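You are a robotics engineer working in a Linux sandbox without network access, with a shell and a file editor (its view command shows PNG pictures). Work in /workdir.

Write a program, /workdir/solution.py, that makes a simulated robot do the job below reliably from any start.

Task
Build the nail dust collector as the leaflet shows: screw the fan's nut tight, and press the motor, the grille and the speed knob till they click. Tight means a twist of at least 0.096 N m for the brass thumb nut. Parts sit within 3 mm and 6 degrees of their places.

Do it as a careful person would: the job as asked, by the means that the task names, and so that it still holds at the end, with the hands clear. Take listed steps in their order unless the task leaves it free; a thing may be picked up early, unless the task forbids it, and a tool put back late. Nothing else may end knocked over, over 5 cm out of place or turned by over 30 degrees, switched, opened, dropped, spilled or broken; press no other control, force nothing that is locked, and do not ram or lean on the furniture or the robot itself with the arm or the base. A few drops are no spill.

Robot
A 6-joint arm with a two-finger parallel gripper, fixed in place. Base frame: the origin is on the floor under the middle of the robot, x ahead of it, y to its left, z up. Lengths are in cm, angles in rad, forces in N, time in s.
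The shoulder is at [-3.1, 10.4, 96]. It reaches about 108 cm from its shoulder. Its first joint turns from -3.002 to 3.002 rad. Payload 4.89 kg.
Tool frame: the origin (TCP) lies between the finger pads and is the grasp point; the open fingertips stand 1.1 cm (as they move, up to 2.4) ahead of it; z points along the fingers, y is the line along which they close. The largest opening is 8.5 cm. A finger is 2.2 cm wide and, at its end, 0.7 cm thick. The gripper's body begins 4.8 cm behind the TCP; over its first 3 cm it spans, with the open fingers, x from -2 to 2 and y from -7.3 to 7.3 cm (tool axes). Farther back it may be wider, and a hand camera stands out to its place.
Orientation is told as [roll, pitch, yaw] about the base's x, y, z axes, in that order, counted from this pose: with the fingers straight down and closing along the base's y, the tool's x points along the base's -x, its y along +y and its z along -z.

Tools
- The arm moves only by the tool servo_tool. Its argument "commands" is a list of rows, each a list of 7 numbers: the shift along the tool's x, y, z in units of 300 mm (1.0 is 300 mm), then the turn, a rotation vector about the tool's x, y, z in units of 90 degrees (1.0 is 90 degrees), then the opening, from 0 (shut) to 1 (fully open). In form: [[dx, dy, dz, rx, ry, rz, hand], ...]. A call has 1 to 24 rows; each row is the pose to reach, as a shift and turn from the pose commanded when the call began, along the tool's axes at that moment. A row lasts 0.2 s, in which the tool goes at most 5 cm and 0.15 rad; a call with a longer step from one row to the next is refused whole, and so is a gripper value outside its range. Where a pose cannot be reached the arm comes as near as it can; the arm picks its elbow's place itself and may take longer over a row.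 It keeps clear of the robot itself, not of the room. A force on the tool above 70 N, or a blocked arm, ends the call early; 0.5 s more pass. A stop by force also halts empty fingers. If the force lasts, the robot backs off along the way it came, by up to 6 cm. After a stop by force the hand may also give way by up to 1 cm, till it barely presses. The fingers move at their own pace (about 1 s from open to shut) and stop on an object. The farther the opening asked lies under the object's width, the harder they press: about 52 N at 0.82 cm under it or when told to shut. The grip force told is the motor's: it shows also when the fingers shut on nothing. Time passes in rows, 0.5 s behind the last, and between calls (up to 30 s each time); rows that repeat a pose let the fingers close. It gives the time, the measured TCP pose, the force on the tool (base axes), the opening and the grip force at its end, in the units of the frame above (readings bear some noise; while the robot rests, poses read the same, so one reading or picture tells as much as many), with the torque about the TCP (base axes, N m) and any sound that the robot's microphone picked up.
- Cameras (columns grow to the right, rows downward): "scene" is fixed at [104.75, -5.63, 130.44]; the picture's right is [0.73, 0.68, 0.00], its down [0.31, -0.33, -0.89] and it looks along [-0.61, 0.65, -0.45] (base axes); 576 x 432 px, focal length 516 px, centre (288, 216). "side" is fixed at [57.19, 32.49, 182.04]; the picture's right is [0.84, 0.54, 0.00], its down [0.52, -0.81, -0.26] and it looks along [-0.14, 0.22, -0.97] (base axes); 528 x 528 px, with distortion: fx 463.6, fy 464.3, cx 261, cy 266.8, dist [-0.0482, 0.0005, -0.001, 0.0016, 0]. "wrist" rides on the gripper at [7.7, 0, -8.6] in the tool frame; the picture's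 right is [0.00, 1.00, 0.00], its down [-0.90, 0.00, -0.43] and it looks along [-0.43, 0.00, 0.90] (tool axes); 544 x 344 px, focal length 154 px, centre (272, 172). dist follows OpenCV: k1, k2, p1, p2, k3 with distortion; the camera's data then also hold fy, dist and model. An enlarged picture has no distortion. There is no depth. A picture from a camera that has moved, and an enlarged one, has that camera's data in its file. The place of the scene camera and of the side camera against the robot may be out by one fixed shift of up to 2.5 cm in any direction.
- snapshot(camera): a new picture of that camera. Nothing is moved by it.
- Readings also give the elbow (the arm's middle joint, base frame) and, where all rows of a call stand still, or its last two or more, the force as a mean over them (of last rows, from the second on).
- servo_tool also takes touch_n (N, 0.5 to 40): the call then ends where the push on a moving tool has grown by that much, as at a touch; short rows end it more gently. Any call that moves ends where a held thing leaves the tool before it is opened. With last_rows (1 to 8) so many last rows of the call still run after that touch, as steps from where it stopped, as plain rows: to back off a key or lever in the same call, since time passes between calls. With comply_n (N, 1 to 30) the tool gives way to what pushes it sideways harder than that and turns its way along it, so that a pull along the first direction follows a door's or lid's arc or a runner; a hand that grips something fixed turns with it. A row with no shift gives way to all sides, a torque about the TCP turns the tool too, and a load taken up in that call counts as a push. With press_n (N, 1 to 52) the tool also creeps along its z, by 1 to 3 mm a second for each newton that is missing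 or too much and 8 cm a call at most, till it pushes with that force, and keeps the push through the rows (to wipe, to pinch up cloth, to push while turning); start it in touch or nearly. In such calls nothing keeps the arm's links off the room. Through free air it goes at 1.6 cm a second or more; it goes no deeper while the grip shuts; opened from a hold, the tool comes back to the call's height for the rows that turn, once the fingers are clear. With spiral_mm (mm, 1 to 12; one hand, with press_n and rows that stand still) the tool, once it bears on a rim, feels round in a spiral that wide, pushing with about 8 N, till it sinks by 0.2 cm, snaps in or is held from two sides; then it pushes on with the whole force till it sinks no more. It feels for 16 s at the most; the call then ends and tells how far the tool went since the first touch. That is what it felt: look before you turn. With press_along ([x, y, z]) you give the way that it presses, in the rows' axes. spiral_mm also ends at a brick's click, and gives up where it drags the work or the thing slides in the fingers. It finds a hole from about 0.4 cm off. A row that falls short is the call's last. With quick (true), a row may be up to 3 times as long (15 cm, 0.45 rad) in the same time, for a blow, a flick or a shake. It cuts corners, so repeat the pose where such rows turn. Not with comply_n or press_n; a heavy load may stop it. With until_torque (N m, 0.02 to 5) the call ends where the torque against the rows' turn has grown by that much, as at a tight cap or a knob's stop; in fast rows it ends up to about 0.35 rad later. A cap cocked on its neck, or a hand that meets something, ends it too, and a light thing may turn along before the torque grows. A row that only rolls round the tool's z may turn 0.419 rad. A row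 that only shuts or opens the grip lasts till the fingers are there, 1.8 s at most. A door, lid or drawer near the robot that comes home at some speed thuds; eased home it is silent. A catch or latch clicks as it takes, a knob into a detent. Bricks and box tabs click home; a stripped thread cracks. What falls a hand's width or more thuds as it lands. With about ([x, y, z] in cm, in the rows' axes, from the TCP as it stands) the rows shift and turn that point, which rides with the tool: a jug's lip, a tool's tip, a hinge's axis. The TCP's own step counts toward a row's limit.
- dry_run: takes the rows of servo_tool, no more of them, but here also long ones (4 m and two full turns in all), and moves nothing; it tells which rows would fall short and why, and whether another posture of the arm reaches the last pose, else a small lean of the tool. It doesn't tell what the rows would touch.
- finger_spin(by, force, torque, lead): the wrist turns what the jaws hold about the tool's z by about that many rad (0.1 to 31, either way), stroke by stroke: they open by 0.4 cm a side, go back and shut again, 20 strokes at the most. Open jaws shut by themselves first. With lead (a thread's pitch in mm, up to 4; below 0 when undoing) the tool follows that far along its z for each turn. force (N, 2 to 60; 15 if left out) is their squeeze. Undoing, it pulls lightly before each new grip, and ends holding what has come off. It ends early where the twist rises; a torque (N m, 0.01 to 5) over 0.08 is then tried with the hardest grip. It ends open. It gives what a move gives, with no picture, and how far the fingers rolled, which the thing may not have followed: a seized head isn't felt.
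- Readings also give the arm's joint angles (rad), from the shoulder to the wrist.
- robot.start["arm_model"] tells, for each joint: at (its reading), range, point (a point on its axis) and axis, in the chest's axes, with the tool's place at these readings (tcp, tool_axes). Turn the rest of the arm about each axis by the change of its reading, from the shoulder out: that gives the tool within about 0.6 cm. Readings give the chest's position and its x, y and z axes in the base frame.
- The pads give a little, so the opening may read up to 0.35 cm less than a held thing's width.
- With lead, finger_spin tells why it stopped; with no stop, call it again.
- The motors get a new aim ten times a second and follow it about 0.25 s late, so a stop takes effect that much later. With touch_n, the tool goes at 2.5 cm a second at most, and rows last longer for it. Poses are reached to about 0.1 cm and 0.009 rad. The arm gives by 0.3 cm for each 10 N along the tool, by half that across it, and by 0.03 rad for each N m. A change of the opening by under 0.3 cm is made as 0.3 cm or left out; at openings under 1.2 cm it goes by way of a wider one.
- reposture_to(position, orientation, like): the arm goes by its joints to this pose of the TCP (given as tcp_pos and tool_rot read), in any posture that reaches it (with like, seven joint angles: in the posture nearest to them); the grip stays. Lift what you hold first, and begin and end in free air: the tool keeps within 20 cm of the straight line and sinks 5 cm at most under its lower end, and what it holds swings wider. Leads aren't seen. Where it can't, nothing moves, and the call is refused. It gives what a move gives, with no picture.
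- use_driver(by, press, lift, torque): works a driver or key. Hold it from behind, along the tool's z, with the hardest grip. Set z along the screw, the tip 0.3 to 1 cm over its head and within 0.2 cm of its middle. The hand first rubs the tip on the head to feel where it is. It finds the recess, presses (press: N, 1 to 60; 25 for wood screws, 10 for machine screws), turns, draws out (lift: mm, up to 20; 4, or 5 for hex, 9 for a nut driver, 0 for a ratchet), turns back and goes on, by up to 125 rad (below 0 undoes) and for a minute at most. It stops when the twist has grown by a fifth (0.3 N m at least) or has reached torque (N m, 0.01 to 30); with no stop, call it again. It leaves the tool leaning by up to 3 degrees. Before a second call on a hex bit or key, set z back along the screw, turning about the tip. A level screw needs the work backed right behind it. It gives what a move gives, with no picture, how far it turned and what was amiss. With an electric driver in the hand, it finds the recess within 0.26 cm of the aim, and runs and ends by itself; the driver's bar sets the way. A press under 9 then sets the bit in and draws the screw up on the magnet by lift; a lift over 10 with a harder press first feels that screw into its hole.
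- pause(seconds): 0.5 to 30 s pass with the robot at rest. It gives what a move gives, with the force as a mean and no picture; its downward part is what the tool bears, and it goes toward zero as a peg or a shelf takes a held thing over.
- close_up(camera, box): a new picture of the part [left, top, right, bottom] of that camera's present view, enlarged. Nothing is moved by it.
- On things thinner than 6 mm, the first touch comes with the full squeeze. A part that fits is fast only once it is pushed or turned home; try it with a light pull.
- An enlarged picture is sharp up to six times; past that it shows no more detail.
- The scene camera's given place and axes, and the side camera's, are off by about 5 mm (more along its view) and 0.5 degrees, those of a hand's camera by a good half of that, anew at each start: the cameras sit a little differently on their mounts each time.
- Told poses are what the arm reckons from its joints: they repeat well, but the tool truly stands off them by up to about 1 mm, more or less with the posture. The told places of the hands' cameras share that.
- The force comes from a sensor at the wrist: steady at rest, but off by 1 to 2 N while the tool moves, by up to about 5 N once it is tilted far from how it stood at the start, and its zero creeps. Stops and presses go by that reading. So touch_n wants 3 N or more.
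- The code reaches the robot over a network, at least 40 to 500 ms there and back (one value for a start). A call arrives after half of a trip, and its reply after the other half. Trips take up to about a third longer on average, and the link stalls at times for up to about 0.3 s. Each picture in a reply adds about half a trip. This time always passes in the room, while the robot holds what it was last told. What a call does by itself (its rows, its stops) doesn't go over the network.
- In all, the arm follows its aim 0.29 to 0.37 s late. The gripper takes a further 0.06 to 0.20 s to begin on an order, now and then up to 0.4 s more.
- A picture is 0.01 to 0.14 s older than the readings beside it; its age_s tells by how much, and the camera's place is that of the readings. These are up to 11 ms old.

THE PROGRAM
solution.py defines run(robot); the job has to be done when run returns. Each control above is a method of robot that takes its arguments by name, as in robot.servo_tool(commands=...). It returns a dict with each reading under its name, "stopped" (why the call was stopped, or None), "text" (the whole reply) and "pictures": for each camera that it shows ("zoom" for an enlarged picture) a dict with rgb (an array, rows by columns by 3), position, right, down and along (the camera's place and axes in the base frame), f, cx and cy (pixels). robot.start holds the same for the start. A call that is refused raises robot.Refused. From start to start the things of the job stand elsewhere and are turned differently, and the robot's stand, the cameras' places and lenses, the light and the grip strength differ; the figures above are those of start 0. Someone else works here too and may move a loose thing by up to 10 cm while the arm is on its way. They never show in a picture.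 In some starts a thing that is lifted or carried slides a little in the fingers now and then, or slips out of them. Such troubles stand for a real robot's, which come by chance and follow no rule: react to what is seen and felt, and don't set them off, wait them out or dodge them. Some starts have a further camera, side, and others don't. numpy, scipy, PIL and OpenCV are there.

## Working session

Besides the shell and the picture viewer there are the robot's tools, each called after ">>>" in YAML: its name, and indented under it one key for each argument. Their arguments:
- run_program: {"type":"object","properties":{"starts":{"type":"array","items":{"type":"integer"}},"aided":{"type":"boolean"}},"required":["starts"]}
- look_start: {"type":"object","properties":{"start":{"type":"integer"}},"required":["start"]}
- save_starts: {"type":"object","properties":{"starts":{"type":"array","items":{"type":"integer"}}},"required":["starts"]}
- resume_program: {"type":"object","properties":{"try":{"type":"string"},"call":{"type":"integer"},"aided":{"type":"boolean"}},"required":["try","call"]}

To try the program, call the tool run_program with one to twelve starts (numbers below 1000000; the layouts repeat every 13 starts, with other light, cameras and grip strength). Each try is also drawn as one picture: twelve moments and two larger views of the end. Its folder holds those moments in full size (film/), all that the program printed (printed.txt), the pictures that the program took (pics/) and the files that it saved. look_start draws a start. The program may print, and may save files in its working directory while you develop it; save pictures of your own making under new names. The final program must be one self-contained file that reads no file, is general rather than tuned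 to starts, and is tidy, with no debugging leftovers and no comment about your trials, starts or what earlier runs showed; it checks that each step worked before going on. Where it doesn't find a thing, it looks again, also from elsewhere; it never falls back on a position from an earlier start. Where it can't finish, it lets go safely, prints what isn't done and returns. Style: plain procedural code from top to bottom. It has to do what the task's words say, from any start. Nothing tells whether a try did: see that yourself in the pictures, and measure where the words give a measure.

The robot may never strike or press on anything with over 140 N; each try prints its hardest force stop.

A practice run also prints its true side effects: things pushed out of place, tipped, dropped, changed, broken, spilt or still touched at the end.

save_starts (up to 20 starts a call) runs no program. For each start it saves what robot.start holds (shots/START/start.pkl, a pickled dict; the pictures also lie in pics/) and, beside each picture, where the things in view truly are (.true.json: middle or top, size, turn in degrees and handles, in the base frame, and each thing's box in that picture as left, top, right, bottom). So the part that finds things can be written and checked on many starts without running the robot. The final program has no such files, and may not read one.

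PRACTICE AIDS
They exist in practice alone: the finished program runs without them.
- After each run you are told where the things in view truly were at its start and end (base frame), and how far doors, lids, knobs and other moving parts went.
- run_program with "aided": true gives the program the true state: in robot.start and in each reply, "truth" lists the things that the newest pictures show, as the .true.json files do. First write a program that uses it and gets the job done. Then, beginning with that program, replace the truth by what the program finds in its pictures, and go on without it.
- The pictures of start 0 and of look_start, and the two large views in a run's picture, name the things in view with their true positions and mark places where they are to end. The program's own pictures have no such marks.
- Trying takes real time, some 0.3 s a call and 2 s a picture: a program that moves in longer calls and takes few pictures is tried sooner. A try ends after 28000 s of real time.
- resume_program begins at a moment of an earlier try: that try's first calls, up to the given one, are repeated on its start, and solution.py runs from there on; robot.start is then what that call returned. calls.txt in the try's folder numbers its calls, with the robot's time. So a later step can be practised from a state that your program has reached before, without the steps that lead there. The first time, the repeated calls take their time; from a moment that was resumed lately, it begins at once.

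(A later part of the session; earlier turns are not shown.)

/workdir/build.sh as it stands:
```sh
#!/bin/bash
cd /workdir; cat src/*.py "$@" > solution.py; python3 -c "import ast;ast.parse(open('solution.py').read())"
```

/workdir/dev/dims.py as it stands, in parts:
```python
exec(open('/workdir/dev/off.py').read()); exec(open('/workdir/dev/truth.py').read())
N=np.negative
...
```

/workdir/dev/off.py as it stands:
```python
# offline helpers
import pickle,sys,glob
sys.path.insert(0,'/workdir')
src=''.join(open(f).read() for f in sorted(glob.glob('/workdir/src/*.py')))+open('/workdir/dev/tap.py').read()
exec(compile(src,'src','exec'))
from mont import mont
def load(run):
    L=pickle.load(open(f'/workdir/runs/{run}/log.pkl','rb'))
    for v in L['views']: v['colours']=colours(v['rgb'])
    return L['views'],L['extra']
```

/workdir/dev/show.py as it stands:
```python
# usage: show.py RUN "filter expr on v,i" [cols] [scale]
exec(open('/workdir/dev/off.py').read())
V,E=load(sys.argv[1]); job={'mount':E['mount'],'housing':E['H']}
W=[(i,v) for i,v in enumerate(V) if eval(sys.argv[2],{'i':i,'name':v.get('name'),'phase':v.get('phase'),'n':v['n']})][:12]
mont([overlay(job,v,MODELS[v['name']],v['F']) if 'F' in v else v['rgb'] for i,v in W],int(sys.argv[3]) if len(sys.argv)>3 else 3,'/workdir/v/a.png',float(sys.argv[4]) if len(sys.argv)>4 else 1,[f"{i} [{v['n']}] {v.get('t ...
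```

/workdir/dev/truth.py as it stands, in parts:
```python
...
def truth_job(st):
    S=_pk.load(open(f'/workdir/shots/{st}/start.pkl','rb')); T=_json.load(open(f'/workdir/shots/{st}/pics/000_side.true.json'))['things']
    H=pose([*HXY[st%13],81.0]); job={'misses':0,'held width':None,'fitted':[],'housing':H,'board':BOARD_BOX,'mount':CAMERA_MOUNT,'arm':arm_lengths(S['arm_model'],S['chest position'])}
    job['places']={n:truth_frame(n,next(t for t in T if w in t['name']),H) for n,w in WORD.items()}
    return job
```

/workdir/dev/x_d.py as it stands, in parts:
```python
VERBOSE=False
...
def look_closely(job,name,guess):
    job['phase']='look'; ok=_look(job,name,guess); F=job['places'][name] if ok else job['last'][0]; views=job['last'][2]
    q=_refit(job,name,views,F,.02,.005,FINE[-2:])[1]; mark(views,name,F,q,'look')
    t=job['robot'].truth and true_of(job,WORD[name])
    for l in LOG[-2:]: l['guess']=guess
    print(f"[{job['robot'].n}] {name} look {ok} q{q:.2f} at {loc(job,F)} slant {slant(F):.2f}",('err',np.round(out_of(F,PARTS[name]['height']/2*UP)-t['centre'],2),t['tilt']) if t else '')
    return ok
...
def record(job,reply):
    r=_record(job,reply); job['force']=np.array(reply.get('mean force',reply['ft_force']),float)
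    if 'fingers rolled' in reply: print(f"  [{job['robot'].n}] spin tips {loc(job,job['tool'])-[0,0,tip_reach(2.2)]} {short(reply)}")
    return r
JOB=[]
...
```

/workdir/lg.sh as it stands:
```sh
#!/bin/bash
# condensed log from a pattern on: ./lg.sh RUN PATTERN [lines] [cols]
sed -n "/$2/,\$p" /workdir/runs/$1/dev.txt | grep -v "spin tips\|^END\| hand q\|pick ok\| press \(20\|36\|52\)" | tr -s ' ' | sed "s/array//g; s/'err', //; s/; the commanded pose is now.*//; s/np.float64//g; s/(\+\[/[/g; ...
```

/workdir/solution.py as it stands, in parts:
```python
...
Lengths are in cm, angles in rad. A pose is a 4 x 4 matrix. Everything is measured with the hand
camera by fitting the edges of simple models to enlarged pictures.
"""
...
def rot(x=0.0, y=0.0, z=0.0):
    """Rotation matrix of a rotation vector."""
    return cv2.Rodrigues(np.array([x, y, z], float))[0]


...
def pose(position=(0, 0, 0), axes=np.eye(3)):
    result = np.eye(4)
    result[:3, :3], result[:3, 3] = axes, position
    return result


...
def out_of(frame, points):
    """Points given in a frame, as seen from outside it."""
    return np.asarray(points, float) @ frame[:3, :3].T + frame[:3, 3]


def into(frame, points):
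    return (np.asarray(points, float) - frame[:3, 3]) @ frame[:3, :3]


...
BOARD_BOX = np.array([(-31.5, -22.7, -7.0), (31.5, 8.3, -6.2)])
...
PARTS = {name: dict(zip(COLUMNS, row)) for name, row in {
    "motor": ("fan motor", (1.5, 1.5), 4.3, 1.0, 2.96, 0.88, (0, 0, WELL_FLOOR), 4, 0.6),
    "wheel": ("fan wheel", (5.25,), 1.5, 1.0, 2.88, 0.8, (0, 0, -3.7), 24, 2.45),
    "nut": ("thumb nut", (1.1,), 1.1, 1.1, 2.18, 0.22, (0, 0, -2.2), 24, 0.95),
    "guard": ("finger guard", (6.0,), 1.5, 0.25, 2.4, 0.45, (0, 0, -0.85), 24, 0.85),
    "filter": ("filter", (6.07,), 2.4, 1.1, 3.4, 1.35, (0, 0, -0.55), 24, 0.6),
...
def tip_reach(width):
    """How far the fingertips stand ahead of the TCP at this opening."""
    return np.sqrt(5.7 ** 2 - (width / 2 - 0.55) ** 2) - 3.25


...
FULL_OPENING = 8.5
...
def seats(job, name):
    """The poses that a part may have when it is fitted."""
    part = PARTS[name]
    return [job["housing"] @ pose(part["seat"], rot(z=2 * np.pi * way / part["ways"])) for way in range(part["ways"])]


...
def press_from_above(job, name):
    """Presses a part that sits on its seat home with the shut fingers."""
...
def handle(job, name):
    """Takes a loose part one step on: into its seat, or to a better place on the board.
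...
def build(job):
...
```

```bash
cd /workdir && grep -h -B3 -A1 "left the tool" runs/01[4-9]*/dev.txt runs/02*/dev.txt | grep "left the tool\|touch LOST" | tr -s ' ' | sed 's/; the commanded.*//; s/F=\[[^]]*\]//; s/: the held thing left the tool//' | cut -c1-130 | head -50; sed -n '/DROP knob/,$p' runs/021_start49/dev.txt | tr -s ' ' | sed -n 3,16p | cut -c1-150; grep -A8 "DROP knob" runs/017_start5/dev.txt | tr -s ' '| cut -c1-150
```

```text
 [36] servo7 e=[-0.06 0.03 0.54] a=0.006  w=0.2 stopped in row 7
 [36] touch LOST
 [110] servo12 e=[ 0.03 -0.06 1.97] a=0.003  w=0.0 stopped in row 11
 [110] touch LOST
 [49] servo18 e=[-0.06 -0.02 0.05] a=0.008  w=0.0 heard: thud | stopped in row 18
 [49] touch LOST
 [142] servo14 e=[9.93 1.85 2.5 ] a=0.178  w=0.0 stopped in row 10
 [142] touch LOST
 [33] servo18 e=[-4.57 1.92 0.58] a=0.348  w=0.0 stopped in row 15
 [33] touch LOST [ -0.19 -14.88 4.05] F [-0.4 -1.5 0.7]
 [183] servo13 e=[-27.32 -10.67 -7.08] a=0.269  w=0.0 stopped in row 1
 [183] touch LOST [-27.32 -10.66 -3.78] F [ 0. -0.5 -0.2]
 [51] servo12 e=[-10.98 -9.42 0.04] a=0.001  w=0.0 stopped in row 6
 [51] touch LOST [-10.98 -9.42 3.34] F [-0.4 0.8 -0.5]
 [600] servo16 e=[-22.61 -13.56 -0.1 ] a=0.194  w=0.0 stopped in row 6
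 [600] touch LOST [-14.17 -8.82 3.2 ] F [ 0.9 -1. -0.7]
 [33] servo18 e=[ 4.21 -4. 4.87] a=1.830  w=0.0 stopped in row 4
 [33] touch LOST [-17.83 -9.53 3.52] F [ 0.6 -0.1 -0.2]
 [50] servo18 e=[ 2.61 -2.42 0.98] a=1.115  w=0.0 stopped in row 10
 [50] touch LOST [-18.06 -8.31 -0.42] F [ 0.4 -0.7 0. ]
 [268] servo3 e=[-0.08 -0.12 0.42] a=0.000  w=0.0 stopped in row 2
 [278] servo3 e=[-0.09 -0.18 0.43] a=0.009  w=0.0 stopped in row 1
 [288] servo3 e=[-0.02 -0.06 0.14] a=0.000  w=0.0 stopped in row 2
 [64] servo4 e=[ 0.02 -0.01 -0.01] a=0.000  w=0.0 stopped in row 4
 [97] servo14 e=[-0.02 -0.11 -0. ] a=0.004  w=0.0 heard: thud | stopped in row 14
 [97] touch LOST [-0.01 -0.12 3.3 ] F [ 0.5 0.3 -0.7]
 [160] servo18 e=[ 0.14 -0.01 0.18] a=0.008  w=0.0 heard: thud | stopped in row 18
 [160] touch LOST [-14.76 -8.26 4.3 ] F [ 0. 0.6 -0.5]
 [177] servo11 e=[-15.3 -9.75 -6.92] a=0.429  w=0.81 stopped in row 1
 [177] touch LOST [-15.22 -9.88 -3.62] F [-0.3 0.9 -0.9]
 [239] servo16 e=[23.92 7.56 5.86] a=0.015  w=0.0 stopped in row 5
 [239] touch LOST [-4.57 -1.74 2.96] F [ 0.5 0.4 -0.4]
 [68] servo15 {'touch_n': 12} e=[-0. -0.02 4.28] a=0.005  w=0.0 stopped in row 7
 [68] touch LOST [-0.01 -0.02 0.12] F [-0.3 -0.6 0.6]
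 [327] servo14 e=[16.54 11.28 6.23] a=0.065  w=0.0 stopped in row 5
 [327] touch LOST [-6.15 -7.19 4.41] F [ 0.2 0.4 -0.8]
[205] knob look True q0.86 at [8.21 5.02 0.1 ] slant 0.00 ('err', array([-0.07, 0.06, -0.11]), 0)
 [208] press 20 [8.12 4.92 1.34] F [-0.4 -1.7 14.8]
 [209] press 36 [8.13 4.93 1.33] F [ 0.1 -0.5 32.2]
 [210] press 52 [8.13 4.93 1.34] F [ 1. 1.6 48.2]
 [211] press 52 [8.13 4.93 1.33] F [ 1.3 2.4 52. ]
[217] knob look True q0.85 at [8.21 5.07 0.12] slant 0.00 ('err', array([-0.06, 0.12, -0.09]), 0)
 [220] press 20 [8.11 4.89 1.33] F [-2.3 -3. 15.2]
 [221] press 36 [8.11 4.89 1.33] F [-2. -1.3 32.6]
 [222] press 52 [8.12 4.91 1.32] F [-1.6 -0.2 49. ]
 [223] press 52 [8.12 4.91 1.32] F [-1.9 0.2 53. ]
[229] knob look True q0.89 at [8.24 5.09 0.1 ] slant 0.00 ('err', array([-0.03, 0.13, -0.12]), 0)
 [232] press 20 [8.13 4.94 1.33] F [-2.1 -2.5 14.9]
 [233] press 36 [8.14 4.95 1.32] F [-2.2 -1.3 32.6]
 [234] press 52 [8.15 4.95 1.31] F [-1.9 -0.2 49.1]
 DROP knob row 9 at [8.26 5.03 6.31] 
 [308] touch LOST [8.25 4.98 3.27] F [ 0.6 -0.7 -0.7]
[315] survey3 knob #0 [8.34 5.24 0.34] 0.14
[319] knob look True q0.85 at [8.21 5.01 0.17] slant 0.00 ('err', array([-0.06, 0.01, 0. ]), 0)
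 [322] servo5 {'press_n': 20} e=[-0.01 -0.02 -0.13] a=0.009 F=[-0.1 -0.5 15.3] w=0.0 heard: snap
 [322] press 20 [8.25 5.04 1.33] F [-0.1 -0.5 15.3]
[328] knob look True q0.84 at [ 8.21 4.98 -0. ] slant 0.00 ('err', array([-0.06, -0.02, -0.07]), 0)
[332] pad look True q0.75 at [ -6.84 -22.41 -6.24] slant 0.07 ('err', array([-0.06, 0.02, -0. ]), 0)
 plan lean 4 roll 1.0 w 3.4 final
```

```bash
cd /workdir && python3 dev/show.py 021_start49 "name=='knob' and 195<n<220" 3 1; sed -n '/knob look/,$p' runs/021_start49/dev.txt | tr -s ' ' | sed -n 1,6p | cut -c1-150; sed -n '199,212p' runs/021_start49/calls.txt | cut -c1-220; grep -c snap runs/021_start49/dev.txt; grep "heard" runs/021_start49/dev.txt | cut -c1-150
```

```text
[194] knob look True q0.82 at [ 15.77 -15.12 -6.22] slant 0.00 ('err', array([-0.07, 0.1 , -0.04]), 0)
 plan lean 7 roll 0.5 w 2.1 final
 [199] pick ok preq 0.87 w 2.03
 DROP knob row 10 at [8.09 4.88 6.41] 
 [200] touch LOST [8.26 5.1 3.33] F [ 0.2 -0.5 -0.4]
[205] knob look True q0.86 at [8.21 5.02 0.1 ] slant 0.00 ('err', array([-0.07, 0.06, -0.11]), 0)
199 564.7 s servo_tool
200 568.4 s servo_tool
201 570.0 s servo_tool
202 573.1 s servo_tool
203 573.3 s close_up
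204 577.4 s servo_tool
205 577.6 s close_up
206 582.0 s servo_tool
207 584.0 s servo_tool
208 585.8 s servo_tool
209 587.7 s servo_tool
210 589.6 s servo_tool
211 591.4 s servo_tool
212 593.3 s servo_tool
2
  DROP motor row 11 at [0.03 0.02 6.52] heard: thud
    [41] servo5 {'press_n': 20} e=[-0.06 -0.01 -0.12] a=0.009 F=[-1.6 -0.6 15.3] w=0.0 heard: snap
    [183] servo5 {'press_n': 36} e=[-0.08 -0.02 -0.42] a=0.010 F=[-0.6  1.7 29.2] w=4.05 heard: snap
```

View /workdir/v/a.png

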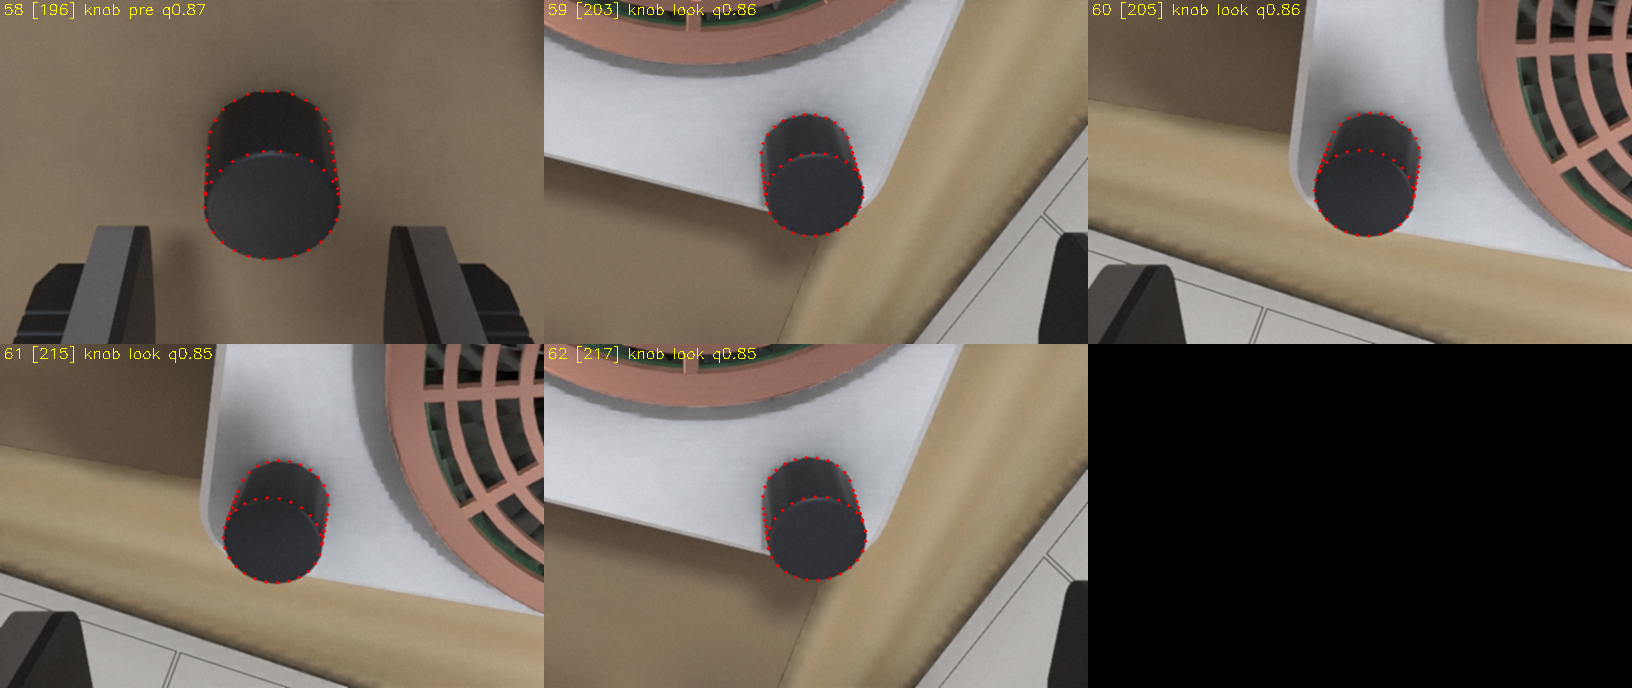

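```bash
cd /workdir && cat > dev/mkres.py <<'EOF'
# usage: mkres.py RUN N_FITTED CATCHES BODYFILE  -> builds solution.py that resumes with the job state of that run
import sys,pickle,re,subprocess,json
exec(open('/workdir/dev/off.py').read())
run,nf,catches,body=sys.argv[1:5]; V,E=load(run)
st=int(run.split('start')[1]); l=open(f'/workdir/runs/{run}/dev.txt').readline()
m=[float(x) for x in re.findall(r'-?\d+\.\d*',l.replace('float64',''))]; H=pose(m[:3],rot(z=m[3]))
w=next(v for v in V); 
try: lens=pickle.load(open(f'/workdir/shots/{st}/start.pkl','rb'))['pictures']['wrist']
except Exception: raise SystemExit('save_starts first')
state=dict(housing=H,mount=E['mount'],arm=E['arm'],places=E['places'])
def lit(x):
    if isinstance(x,dict): return '{'+','.join(f'{k!r}:{lit(v)}' for k,v in x.items())+'}'
    return f'np.array({np.asarray(x).tolist()})' if np.ndim(x) else repr(float(x))
tail=f'''
STATE={lit(state)}
def _run(robot):
    robot.start=dict(robot.start,pictures={{'wrist':dict(rgb=np.zeros({lens['rgb'].shape}),f={lens['f']},cx={lens['cx']},cy={lens['cy']})}})
    job={{"robot":robot,"board":BOARD_BOX,"grip":FULL_OPENING,"held width":None,"catches":{catches},"misses":0,"fitted":list(PARTS)[:{nf}],**pickle_copy(STATE)}}
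    JOB.append(job); print('housing',job['housing'][:3,3],job['housing'][1,0]); record(job,robot.pause(seconds=.5)); job['grip']=job['width']
    body(job)
import copy; pickle_copy=copy.deepcopy
'''+open(body).read()
open('/workdir/dev/x_res.py','w').write(tail)
subprocess.run('./build.sh dev/tap.py dev/truth.py dev/x_d.py dev/x_res.py',shell=True,cwd='/workdir')
EOF
cat > /tmp/body.py <<'EOF'
def body(job):
    global VERBOSE
    look_closely(job,'knob',seats(job,'knob')[0])
    _p=press
    def show(job,force,**o):
        r=_p(job,force,**o); print('   press',force,'tips',into(job['housing'],out_of(job['tool'],(0,0,tip_reach(0)))),'axis',job['tool'][:3,2],job['force'],r['torque'],job['catches']); return r
    globals()['press']=show
    press_from_above(job,'knob')
    look_closely(job,'knob',seats(job,'knob')[0])
    handle(job,'knob'); look_closely(job,'knob',seats(job,'knob')[0]); print('done',job['catches'])
EOF
```

```text
(no output)
```

>>> save_starts:
  starts: [42,43,45,47,49,52]

```text
shots/42: start.pkl, pics/000_scene.true.json, pics/000_wrist.true.json, pics/000_side.true.json
shots/43: start.pkl, pics/000_scene.true.json, pics/000_wrist.true.json, pics/000_side.true.json
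shots/45: start.pkl, pics/000_scene.true.json, pics/000_wrist.true.json, pics/000_side.true.json
shots/47: start.pkl, pics/000_scene.true.json, pics/000_wrist.true.json, pics/000_side.true.json
shots/49: start.pkl, pics/000_scene.true.json, pics/000_wrist.true.json, pics/000_side.true.json
shots/52: start.pkl, pics/000_scene.true.json, pics/000_wrist.true.json, pics/000_side.true.json
```

```bash
cd /workdir && wc -l src/*.py && cat build.sh b.sh && ls runs | tail -20 && cat src/a_geometry.py src/b_models.py
```

```text
   75 src/a_geometry.py
  173 src/b_models.py
  111 src/c_arm.py
  180 src/d_vision.py
  295 src/e_finding.py
  229 src/f_planning.py
  197 src/g_handling.py
  178 src/h_job.py
 1438 total
#!/bin/bash
cd /workdir; cat src/*.py "$@" > solution.py; python3 -c "import ast;ast.parse(open('solution.py').read())"
#!/bin/bash
cd /workdir; ./build.sh dev/tap.py dev/truth.py dev/x_d.py
019_start27
019_start31
020_start29
020_start30
020_start32
020_start33
020_start34
020_start35
020_start36
020_start37
020_start38
020_start39
020_start40
020_start41
021_start42
021_start43
021_start45
021_start47
021_start49
021_start52
"""Builds the nail dust collector: motor, fan wheel, nut, guard, filter, grille, knob, wrist pad.

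Lengths are in cm, angles in rad. A pose is a 4 x 4 matrix. Everything is measured with the hand
camera by fitting the edges of simple models to enlarged pictures.
"""
import cv2
import numpy as np
from scipy.spatial.transform import Rotation


# ---------------------------------------------------------------- geometry

UP = np.array([0.0, 0.0, 1.0])
FINGERS_DOWN = np.diag([-1.0, 1.0, -1.0])


def rot(x=0.0, y=0.0, z=0.0):
    """Rotation matrix of a rotation vector."""
    return cv2.Rodrigues(np.array([x, y, z], float))[0]


def rotvec(matrix):
    return Rotation.from_matrix(matrix).as_rotvec()


def pose(position=(0, 0, 0), axes=np.eye(3)):
    result = np.eye(4)
    result[:3, :3], result[:3, 3] = axes, position
    return result


def inverse(frame):
    return pose(-frame[:3, 3] @ frame[:3, :3], frame[:3, :3].T)


def shifted(frame, shift):
    return pose(frame[:3, 3] + shift, frame[:3, :3])


def out_of(frame, points):
    """Points given in a frame, as seen from outside it."""
    return np.asarray(points, float) @ frame[:3, :3].T + frame[:3, 3]


def into(frame, points):
    return (np.asarray(points, float) - frame[:3, 3]) @ frame[:3, :3]


def length(vectors):
    return np.sqrt((np.asarray(vectors, float) ** 2).sum(-1))


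def unit(vectors):
    return vectors / np.maximum(length(vectors), 1e-9)[..., None]


def wrap(angle):
    return (angle + np.pi) % (2 * np.pi) - np.pi


def heading(angle):
    return np.array([np.cos(angle), np.sin(angle), 0.0])


def tilt_to(axis):
    """The rotation vector that turns the vertical into this axis by the shortest way."""
    sine = np.hypot(axis[0], axis[1])
    return np.array([-axis[1], axis[0], 0.0]) * np.arctan2(sine, axis[2]) / max(sine, 1e-9)


def slant(frame):
    """The angle between a frame's z and the vertical."""
    return np.arccos(np.clip(frame[2, 2], -1, 1))


# ---------------------------------------------------------------- models
# Colours are compared as (brightness, red against blue, purple against green), all logarithmic.
# The tone of an edge tells how the colour changes on the way out over it. ANY leaves that open,
# and NONE marks an edge that does not show.

ANY, NONE = (0, 0, 0), (np.nan,) * 3
DARK, BLACK, BLUE, GREEN = (0.7, 0.7, 0), (1, 0, 0), (0, 1, 0), (0, 0.7, 0.7)
YELLOW, PINK, WHITE = (0, -1, 0), (0, 0, -1), (-1, 0, 0)


def edge_samples(points, along, out, face_a, face_b, tone, crease, rounding=0.0):
    """Rows of: place, direction, way out, the two faces that meet, tone as outline, tone as crease, rounding."""
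    columns = [np.broadcast_to(column, np.shape(points)) for column in (points, along, out, face_a, face_b, tone, crease)]
    return np.hstack([*columns, np.full((len(points), 1), rounding)])


def circle(radius, z, centre=(0, 0)):
    count = int(18 + 8 * radius)
    angle = (np.arange(count) + 0.5) * 2 * np.pi / count
    out = np.stack([np.cos(angle), np.sin(angle), 0 * angle], 1)
    return radius * out + (*centre, z), np.cross(UP, out), out


def segment(start, end):
    start, end = np.array(start, float), np.array(end, float)
    count = int(3 + 3 * np.sqrt(length(end - start)))
    return start + np.linspace(0.12, 0.88, count)[:, None] * (end - start), unit(end - start)


def drum(radius, low, high, tone, centre=(0, 0), ends=(-1, 1)):
    """A solid cylinder along z, with the rims named in ends."""
    edges = []
    for end in ends:
        points, along, out = circle(radius, high if end > 0 else low, centre)
        edges.append(edge_samples(points, along, out + end * UP, out, end * UP, tone, ANY))
    return {"edges": edges, "drums": [(radius, low, high, np.array(centre, float), tone)]}


def hoop(inner, outer, low, high, tone):
    """A slim ring along z, through which one can see."""
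    edges = []
    for radius, side in ((inner, -1), (outer, 1)):
        for z, end in ((low, -1), (high, 1)):
            points, along, out = circle(radius, z)
            edges.append(edge_samples(points, along, side * out + end * UP, side * out, end * UP, tone, NONE))
    return {"edges": edges}


def block(low, high, tone):
    """A solid box between two corners."""
    corners, axes, edges = np.array([low, high], float), np.eye(3), []
    for i, j, k in ((0, 1, 2), (1, 2, 0), (2, 0, 1)):
        for a in (0, 1):
            for b in (0, 1):
                ends = corners.copy()
                ends[:, j], ends[:, k] = corners[a, j], corners[b, k]
                faces = (2 * a - 1) * axes[j], (2 * b - 1) * axes[k]
                edges.append(edge_samples(*segment(*ends), sum(faces), *faces, tone, ANY))
    return {"edges": edges, "blocks": [corners]}


def rectangle(centre, half):
    """For each side of a level rectangle: its points, its direction and the way out."""
    for out in np.array([(1, 0, 0), (0, 1, 0), (-1, 0, 0), (0, -1, 0)]):
        middle, side = centre + out * (*half, 0), np.cross(UP, out) * (*half, 0)
        yield *segment(middle - side, middle + side), out


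def cushion(half, height, rounding, tone):
    """A solid box whose upper edges are rounded."""
    core = np.subtract((*half, height), rounding)
    return {"edges": [edge_samples(points, along, out + UP, out, UP, tone, NONE, rounding)
                      for points, along, out in rectangle(core * UP, core[:2])],
            "blocks": [np.array([core * (-1, -1, 0), core])]}


def ring_mark(radius, z, tone):
    """A circle on a face that looks up."""
    return {"edges": [edge_samples(*circle(radius, z), UP, UP, tone, tone)]}


def band_mark(radius, low, high, tone):
    """A coloured band round a cylinder."""
    edges = []
    for z, way in ((low, -UP), (high, UP)):
        points, along, out = circle(radius, z)
        edges.append(edge_samples(points, along, way, out, out, tone, tone))
    return {"edges": edges}


def frame_mark(centre, half, tone):
    """A rectangle on a face that looks up."""
    return {"edges": [edge_samples(points, along, out, UP, UP, tone, tone)
                      for points, along, out in rectangle(centre, half)]}


def hem_mark(half, z, tone):
    """The lower edge of a colour on the sides of a box."""
    return {"edges": [edge_samples(points, along, -UP, out, out, tone, tone)
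                      for points, along, out in rectangle(z * UP, half)]}


def model(*pieces):
    joined = {key: [item for piece in pieces for item in piece.get(key, [])]
              for key in ("edges", "drums", "blocks")}
    return {**joined, "edges": np.vstack(joined["edges"])}


# The housing's frame lies in the middle of the well on the top face, with the wrist pad toward -y.
HOUSING_BOX = np.array([(-10.15, -11.68, -6.2), (10.15, 7.12, 0.0)])
WELL_RADIUS, LEDGE_RADIUS, LEDGE, WELL_FLOOR = 6.19, 5.67, -0.84, -5.56
RECESS, RECESS_HALF = np.array([0.0, -9.33, 0.0]), (7.54, 1.74)
RECESS_BOX = RECESS + np.array([(-1, -1, -1), (1, 1, 99)]) * (*RECESS_HALF, 0.78)
PIN, FLAT_SPOT = np.array([8.28, 5.05, 0.0]), np.array([-7.6, -5.0, 0.0])
BOARD_BOX = np.array([(-31.5, -22.7, -7.0), (31.5, 8.3, -6.2)])
LEAFLET_FOOT = 16.5
HOUSING_TOP = [ring_mark(WELL_RADIUS, 0, BLACK), frame_mark(RECESS, RECESS_HALF, BLACK)]
HOUSING_FACE = model(*HOUSING_TOP, frame_mark((0, -2.28, 0), (10.15, 9.4), WHITE))
HOUSING = model(*HOUSING_TOP, ring_mark(LEDGE_RADIUS, LEDGE, WHITE),
                block((-1.91, -1.91, WELL_FLOOR), (1.91, 1.91, -5.0), BLACK))

# Each part's frame lies in the middle of its underside, with z along its axis.
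MODELS = {
    "motor": model(block((-1.5, -1.5, 0), (1.5, 1.5, 0.7), DARK), drum(1.49, 0.7, 1.89, ANY, ends=(1,)),
                   band_mark(1.53, 1.03, 1.49, YELLOW), drum(0.39, 1.89, 3.56, ANY, ends=()),
                   drum(0.29, 3.56, 4.34, ANY, ends=(1,))),
    "wheel": model(hoop(5.05, 5.25, 0.38, 0.56, BLUE), drum(1.51, 0.65, 1.45, ANY, ends=(1,)),
                   ring_mark(0.42, 1.5, BLACK)),
    "nut": model(drum(1.13, 0.02, 1.02, YELLOW), ring_mark(0.41, 1.1, BLACK)),
    "guard": model(hoop(5.42, 6.01, 0.02, 0.24, ANY), hoop(3.3, 3.62, 0.02, 0.24, ANY),
                   drum(1.17, 0.25, 1.38, ANY, ends=(1,))),
    "filter": model(drum(6.07, 0.5, 1.1, GREEN, ends=(1,)), ring_mark(5.68, 1.1, np.negative(GREEN)),
                    drum(1.72, 1.1, 2.35, GREEN, ends=(1,))),
    "grille": model(drum(6.64, 0.55, 0.92, PINK), ring_mark(5.79, 0.98, BLACK), drum(2.11, 1.1, 2.22, ANY, ends=(1,))),
    "knob": model(drum(1.07, 0, 1.85, DARK)),
    "pad": model(hem_mark((7.5, 1.69), 0, DARK), hem_mark((7.5, 1.7), 0.9, PINK),
                 cushion((7.55, 1.7), 2.5, 0.55, PINK)),
}
DISCS = ("wheel", "guard", "filter", "grille")
KNOB_BORE = model(ring_mark(0.33, 1.85, BLACK))

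# Name, half measures of the outline, height in all and at the rim; width at the grip and the lowest height for
# the fingertips; place in the housing's frame, the number of ways round that the part fits there, and how far
# it slides in.
COLUMNS = ("label", "half", "height", "rim", "width", "tips", "seat", "ways", "entry")
PARTS = {name: dict(zip(COLUMNS, row)) for name, row in {
    "motor": ("fan motor", (1.5, 1.5), 4.3, 1.0, 2.96, 0.88, (0, 0, WELL_FLOOR), 4, 0.6),
    "wheel": ("fan wheel", (5.25,), 1.5, 1.0, 2.88, 0.8, (0, 0, -3.7), 24, 2.45),
    "nut": ("thumb nut", (1.1,), 1.1, 1.1, 2.18, 0.22, (0, 0, -2.2), 24, 0.95),
    "guard": ("finger guard", (6.0,), 1.5, 0.25, 2.4, 0.45, (0, 0, -0.85), 24, 0.85),
    "filter": ("filter", (6.07,), 2.4, 1.1, 3.4, 1.35, (0, 0, -0.55), 24, 0.6),
    "grille": ("grille", (6.6,), 2.2, 1.0, 4.2, 1.3, (0, 0, 0), 24, 1.2),
    "knob": ("speed knob", (1.05,), 1.9, 1.9, 2.1, 0.6, PIN, 24, 1.0),
    "pad": ("wrist pad", (7.5, 1.7), 2.5, 2.5, 3.4, 1.15, RECESS + RECESS_BOX[0] * UP, 2, 0.8),
}.items()}


def tip_reach(width):
    """How far the fingertips stand ahead of the TCP at this opening."""
    return np.sqrt(5.7 ** 2 - (width / 2 - 0.55) ** 2) - 3.25


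def hand_model(width):
    """The parts of the gripper that the hand camera cannot see through."""
    half, tip = width / 2, tip_reach(width)
    pieces = [block((-2.1, -7.6, -15), (2.1, 7.6, -4.7), ANY)]
    for side in (1, -1):
        for inner, outer, end, depth in ((-0.1, 0.85, 0.05, 1.25), (0.5, 1.6, -0.6, 1.25), (-0.3, 3.2, -3.6, 1.5)):
            y = np.sort([side * (half + inner), side * (half + outer)])
            pieces.append(block((-depth, y[0], tip - 8), (depth, y[1], tip + end), ANY))
    return model(*pieces)
```

```bash
cd /workdir && cat src/c_arm.py src/d_vision.py
```

```text
# ---------------------------------------------------------------- moving the arm

FULL_OPENING = 8.5


def arm_lengths(arm_model, chest):
    """The arm's measures, from the axes of its joints."""
    points = np.array(arm_model["point"] + [arm_model["tcp"]]) + chest
    sideways = np.array(arm_model["axis"][1])
    spans = [points[j] - points[i] for i, j in ((1, 3), (3, 4), (5, 6))]
    upper, fore, wrist = (length(span - sideways * (span @ sideways)) for span in spans)
    hand = abs((points[7] - points[5]) @ np.array(arm_model["tool_axes"][2]))
    return {"base": points[0], "upper": upper, "fore": fore, "hand": hand,
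            "wrist": abs(spans[2] @ np.array(arm_model["axis"][5])),
            "offset": (points[5] - points[0]) @ sideways}


def posture(job, tool):
    """How the arm stands at a tool pose: spare reach, the turn of the last joint, points of the wrist."""
    arm = job["arm"]
    wrist = tool[:3, 3] - arm["hand"] * tool[:3, 2]
    span = wrist - arm["base"]
    bearing = np.arctan2(span[1], span[0]) - np.arcsin(min(1, arm["offset"] / np.hypot(*span[:2])))
    sideways = heading(bearing + np.pi / 2)
    across = np.cross(tool[:3, 2], sideways)
    outward = unit(across)
    knuckle = wrist - arm["wrist"] * outward
    fore_end = knuckle - arm["offset"] * sideways
    roll = np.arctan2(tool[:3, 1] @ outward, -tool[:3, 0] @ outward)
    return {"spare": arm["upper"] + arm["fore"] - length(fore_end - arm["base"]), "roll": roll,
            "bearing": bearing, "bend": length(across), "links": np.array([wrist, knuckle, fore_end])}


def bearing_of(job, point):
    """The direction from the robot to a point."""
    span = point[:2] - job["arm"]["base"][:2]
    return np.arctan2(span[1], span[0])


def within_reach(job, tool, spare=1.0):
    """The pose, drawn in toward the robot as far as the arm's length requires."""
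    inward = -heading(bearing_of(job, tool[:3, 3]))
    for _ in range(4):
        tool = shifted(tool, inward * max(0, spare - posture(job, tool)["spare"]))
    return tool


def record(job, reply):
    """Keeps what a reply tells about the hand, and counts by their sounds the catches that hold."""
    job["tool"] = pose(reply["tcp_pos"], Rotation.from_euler("xyz", reply["tool_rot"]).as_matrix() @ FINGERS_DOWN)
    job["width"] = reply["gripper_width"]
    heard = " ".join(line for line in reply["text"].splitlines() if line.startswith("heard"))
    job["catches"] += ("snap" in heard or "click" in heard) - ("pop" in heard)
    return reply


def send(job, poses, **options):
    """Leads the tool through poses, reckoned from where it stands, with the opening in job["grip"]."""
    back = inverse(job["tool"])
    rows = []
    for step in poses:
        step = back @ step
        row = [*step[:3, 3] / 30, *rotvec(step[:3, :3]) / (np.pi / 2), min(1, job["grip"] / FULL_OPENING)]
        rows.append([float(value) for value in row])
    return record(job, job["robot"].servo_tool(commands=rows, **options))


def attitude(job, tool):
    """The tool's tilt and its yaw, counted so that the last joint stays within its range."""
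    tilt = tilt_to(-tool[:3, 2])
    level = rot(*-tilt) @ tool[:3, :3] @ FINGERS_DOWN
    bearing = posture(job, tool)["bearing"]
    return np.array([tilt[0], tilt[1], bearing + wrap(np.arctan2(level[1, 0], level[0, 0]) - bearing)])


def path(job, stops, pace):
    """Poses a row apart that lead through the stops. The last step is short, so that the arm lands exactly."""
    poses, start = [], job["tool"]
    for stop in stops:
        first, last = attitude(job, start), attitude(job, stop)
        way, turn = length(stop[:3, 3] - start[:3, 3]), length(last[:2] - first[:2]) + abs(last[2] - first[2])
        count = max(1, int(np.ceil(max(way / pace, turn / 0.135))))
        shares = list(np.arange(1, count + 1) / count)
        ending = 1 / max(way / 0.35, turn / 0.03, 1)
        if stop is stops[-1] and ending < 0.6 / count:
            shares.insert(-1, 1 - ending)
        for share in shares:
            tilt_x, tilt_y, yaw = first + share * (last - first)
            poses.append(pose(start[:3, 3] + share * (stop[:3, 3] - start[:3, 3]),
                              rot(tilt_x, tilt_y) @ rot(z=yaw) @ FINGERS_DOWN))
        start = stop
    return poses


def move(job, *stops, pace=3.5, **options):
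    """Moves in straight lines through the stops. Tells whether it got there without being stopped."""
    poses = [within_reach(job, step, 0.2) for step in path(job, stops, pace)]
    while poses:
        count = len(poses) if len(poses) <= 21 else 18
        batch, poses = poses[:count], poses[count:]
        reply = send(job, batch, **options)
        if reply["stopped"] or "out of reach" in reply["text"]:
            return False
    return True


def set_grip(job, width):
    job["grip"] = width
    return send(job, [job["tool"]] * 3)


# ---------------------------------------------------------------- pictures and edge fitting

CAMERA_MOUNT = pose((7.63, 0, -8.64), rot(y=-0.4447) @ rot(z=np.pi / 2))


def colours(rgb):
    level = np.log(cv2.GaussianBlur(rgb.astype(np.float32), (0, 0), 0.9) + 25)
    red, green, blue = level[..., 0], level[..., 1], level[..., 2]
    return np.dstack([(red + green + blue) / 6, red - blue, (red + blue) / 2 - green])


def view_of(picture):
    axes = np.array([picture["right"], picture["down"], picture["along"]]).T
    return {"camera": pose(picture["position"], Rotation.from_matrix(axes).as_matrix()), "f": picture["f"],
            "centre": np.array([picture["cx"], picture["cy"]]) - 0.5,
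            "rgb": picture["rgb"], "colours": colours(picture["rgb"]), "blockers": []}


def camera_of(job, view):
    return view["tool"] @ job["mount"] if "tool" in view else view["camera"]


def project(job, view, points):
    seen = into(camera_of(job, view), points)
    return view["centre"] + view["f"] * seen[..., :2] / np.maximum(seen[..., 2:], 1e-3)


def sight_lines(job, view, pixels):
    flat = (np.asarray(pixels, float) - view["centre"]) / view["f"]
    return np.concatenate([flat, np.ones_like(flat[..., :1])], -1) @ camera_of(job, view)[:3, :3].T


def photo(job, points):
    """A picture from the hand camera, enlarged so that it just holds the points."""
    lens = job["robot"].start["pictures"]["wrist"]
    size = np.array(lens["rgb"].shape[1::-1])
    whole = {"tool": job["tool"], "f": lens["f"], "centre": np.array([lens["cx"], lens["cy"]])}
    pixels = np.clip(project(job, whole, points), 0, size)
    half = size * np.clip((np.ptp(pixels, axis=0) / size).max(), 1 / 5.9, 1) / 2
    middle = np.clip((pixels.min(0) + pixels.max(0)) / 2, half, size - half)
    box = [int(round(value)) for value in (*(middle - half), *(middle + half))]
    view = view_of(job["robot"].close_up(camera="wrist", box=box)["pictures"]["zoom"])
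    view["tool"] = pose(job["tool"][:3, 3], view["camera"][:3, :3] @ CAMERA_MOUNT[:3, :3].T)
    view["blockers"] = [(view["tool"], hand_model(job["width"]))]
    return view


def around(centre, radius, height=0.0):
    """Points that enclose an upright cylinder."""
    rim = circle(radius, 0)[0] + centre
    return np.vstack([rim, rim + height * UP])


def slab_span(starts, ways, low, high):
    """Where lines enter and leave the space between two bounds."""
    ways = np.where(np.abs(ways) < 1e-9, 1e-9, ways)
    first, second = (low - starts) / ways, (high - starts) / ways
    return np.minimum(first, second), np.maximum(first, second)


def hidden(shape, points, eye, skin=0.02):
    """Which points the solids of a model hide from the eye."""
    ways, result = eye - points, np.zeros(len(points), bool)
    for low, high in shape["blocks"]:
        enter, leave = slab_span(points, ways, low + skin, high - skin)
        result |= np.maximum(enter.max(1), 0) < np.minimum(leave.min(1), 1)
    for radius, low, high, centre, _ in shape["drums"]:
        enter, leave = slab_span(points[:, 2], ways[:, 2], low + skin, high - skin)
        off, flat = points[:, :2] - centre, ways[:, :2]
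        a, b = (flat ** 2).sum(1) + 1e-12, (off * flat).sum(1)
        root = np.sqrt(np.maximum(b * b - a * ((off ** 2).sum(1) - (radius - skin) ** 2), 0))
        result |= np.maximum(np.maximum(enter, (-b - root) / a), 0) < np.minimum(np.minimum(leave, (root - b) / a), 1)
    return result


def hidden_by_housing(housing, points, eye):
    points, eye = into(housing, points), into(housing, eye)
    outside = hidden({"blocks": [HOUSING_BOX], "drums": []}, points, eye, 0.1)
    inside = np.zeros(len(points), bool)
    for z, radius in ((0, WELL_RADIUS - 0.15), (LEDGE, LEDGE_RADIUS - 0.1)):
        share = (z - points[:, 2:]) / np.maximum(eye[2] - points[:, 2:], 1e-6)
        inside |= (points[:, 2] < z - 0.2) & (length((points + share * (eye - points))[:, :2]) > radius)
    return np.where(length(points[:, :2]) < WELL_RADIUS, inside, outside)


def visible_edges(shape, eye):
    """Place, direction, way out and tone of the edge samples that face the eye, in the model's frame."""
    edges = shape["edges"]
    facing_a = ((eye - edges[:, :3]) * edges[:, 9:12]).sum(1) > 0
    facing_b = ((eye - edges[:, :3]) * edges[:, 12:15]).sum(1) > 0
    tones = np.where((facing_a & facing_b)[:, None], edges[:, 18:21], edges[:, 15:18])
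    bulge = unit(np.cross(eye - edges[:, :3], edges[:, 3:6]))
    bulge *= edges[:, 21:] * np.sign((bulge * edges[:, 6:9]).sum(1, keepdims=True))
    rows = [np.hstack([edges[:, :3] + bulge, edges[:, 3:9], tones])[(facing_a | facing_b) & np.isfinite(tones[:, 0])]]
    for radius, low, high, centre, tone in shape["drums"]:
        toward = eye[:2] - centre
        spread = np.arccos(min(1, radius / max(length(toward), 1e-6)))
        heights = np.linspace(low, high, int(4 + 2.5 * (high - low)))[1:-1]
        for side in (1, -1):
            out = heading(np.arctan2(toward[1], toward[0]) + side * spread)
            flank = np.tile([*(centre + radius * out[:2]), 0, *UP, *out, *tone], (len(heights), 1))
            flank[:, 2] = heights
            rows.append(flank)
    rows = np.vstack(rows)
    return rows[~hidden(shape, rows[:, :3], eye)]


def find_edges(view, pixels, normals, tones, reach):
    """Looks along the normals for the edge of each tone. Gives how far off it lies and how strong it is."""
    step = max(1.0, reach / 12)
    offsets = np.arange(-np.ceil(reach / step) - 2, np.ceil(reach / step) + 3) * step
    profile = 0
    for aside in (-1.5, 0, 1.5):
        spots = (pixels + aside * normals[:, ::-1] * (1, -1))[:, None] + offsets[:, None] * normals[:, None]
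        profile = profile + cv2.remap(view["colours"], spots.astype(np.float32), None, cv2.INTER_LINEAR,
                                      borderMode=cv2.BORDER_REPLICATE) / 3
    change = (profile[:, 2:] - profile[:, :-2]) / 2
    strength = np.where(tones.any(1)[:, None], np.maximum((change * tones[:, None]).sum(2), 0), length(change))
    inner, offsets = strength[:, 1:-1], offsets[2:-2]
    peaks = (inner >= strength[:, :-2]) & (inner > strength[:, 2:])
    merit = np.where(peaks, np.sqrt(inner), 0) * np.exp(-(offsets / reach) ** 2)
    row, best = np.arange(len(pixels)), merit.argmax(1)
    before, top, after = strength[row, best], strength[row, best + 1], strength[row, best + 2]
    fraction = np.clip(0.5 * (before - after) / np.minimum(before - 2 * top + after, -1e-9), -0.5, 0.5)
    return offsets[best] + step * fraction, np.where(merit.max(1) > 0, top, 0)


def match_edges(job, view, shape, frame, reach):
    """Compares a model with a picture. For each edge sample in view: its miss in pixels, its weight,
    and how it moves with the model's pose and with the camera's."""
    camera = camera_of(job, view)
    eye = camera[:3, 3]
    edges = visible_edges(shape, into(frame, eye))
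    points = out_of(frame, edges[:, :3])
    pixels = project(job, view, points)
    keep = ((pixels > 3) & (pixels < np.array(view["rgb"].shape[1::-1]) - 4)).all(1)
    for other_frame, other in view["blockers"]:
        keep &= ~hidden(other, into(other_frame, points), into(other_frame, eye))
    if "housing" in job:
        keep &= ~hidden_by_housing(frame if shape is HOUSING else job["housing"], points, eye)
    if keep.sum() < 4:
        return np.zeros(0), np.zeros(0), np.zeros((0, 12))
    edges, points, pixels = edges[keep], points[keep], pixels[keep]
    seen = into(camera, points)
    turn = frame[:3, :3].T @ camera[:3, :3]
    planes = np.cross(seen, edges[:, 3:6] @ turn)
    planes *= np.sign((planes * (edges[:, 6:9] @ turn)).sum(1) + 1e-12)[:, None]
    planes /= np.maximum(length(planes[:, :2]), 1e-9)[:, None]
    scale = view["f"] / seen[:, 2:]
    reach = max(2.5, reach * scale.mean())
    miss, strength = find_edges(view, pixels, planes[:, :2], edges[:, 9:], reach)
    weight = np.clip(strength / 0.012 - 0.5, 0, 1) / (1 + (miss / max(0.8, reach / 4)) ** 2)
    slope = planes * scale
    in_base = slope @ camera[:3, :3].T
    return miss, weight, np.hstack([in_base, np.cross(points - frame[:3, 3], in_base), -slope, np.cross(slope, seen)])


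def fit(job, views, shape, frame, spread, reaches, mount_spread=None):
    """Fits a model's pose to pictures, looking ever less far for its edges. Spread tells how sure the first
    guess is (shifts and turns along the base's axes). With mount_spread, the camera's mount is fitted too.
    Gives the pose and the share of the edges that were found where they belong."""
    sureness = 1 / np.maximum(np.r_[spread, mount_spread or [0] * 6], 1e-6) ** 2
    total, quality = np.zeros(12), 0.0
    for reach in reaches:
        normal, pull, found = np.diag(sureness), -sureness * total, []
        for view in views:
            miss, weight, slopes = match_edges(job, view, shape, frame, reach)
            found.append((weight > 0.1) * np.exp(-(miss / 2) ** 2))
            weight = weight * 30 / (30 + len(miss))
            normal, pull = normal + slopes.T @ (slopes * weight[:, None]), pull + slopes.T @ (miss * weight)
        step = np.linalg.solve(normal, pull)
        total += step
        frame = pose(frame[:3, 3] + step[:3], rot(*step[3:6]) @ frame[:3, :3])
        if mount_spread:
            job["mount"] = job["mount"] @ pose(step[6:9], rot(*step[9:]))
        found = np.concatenate(found)
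        quality = found.sum() / max(len(found), 20)
    return frame, quality
```

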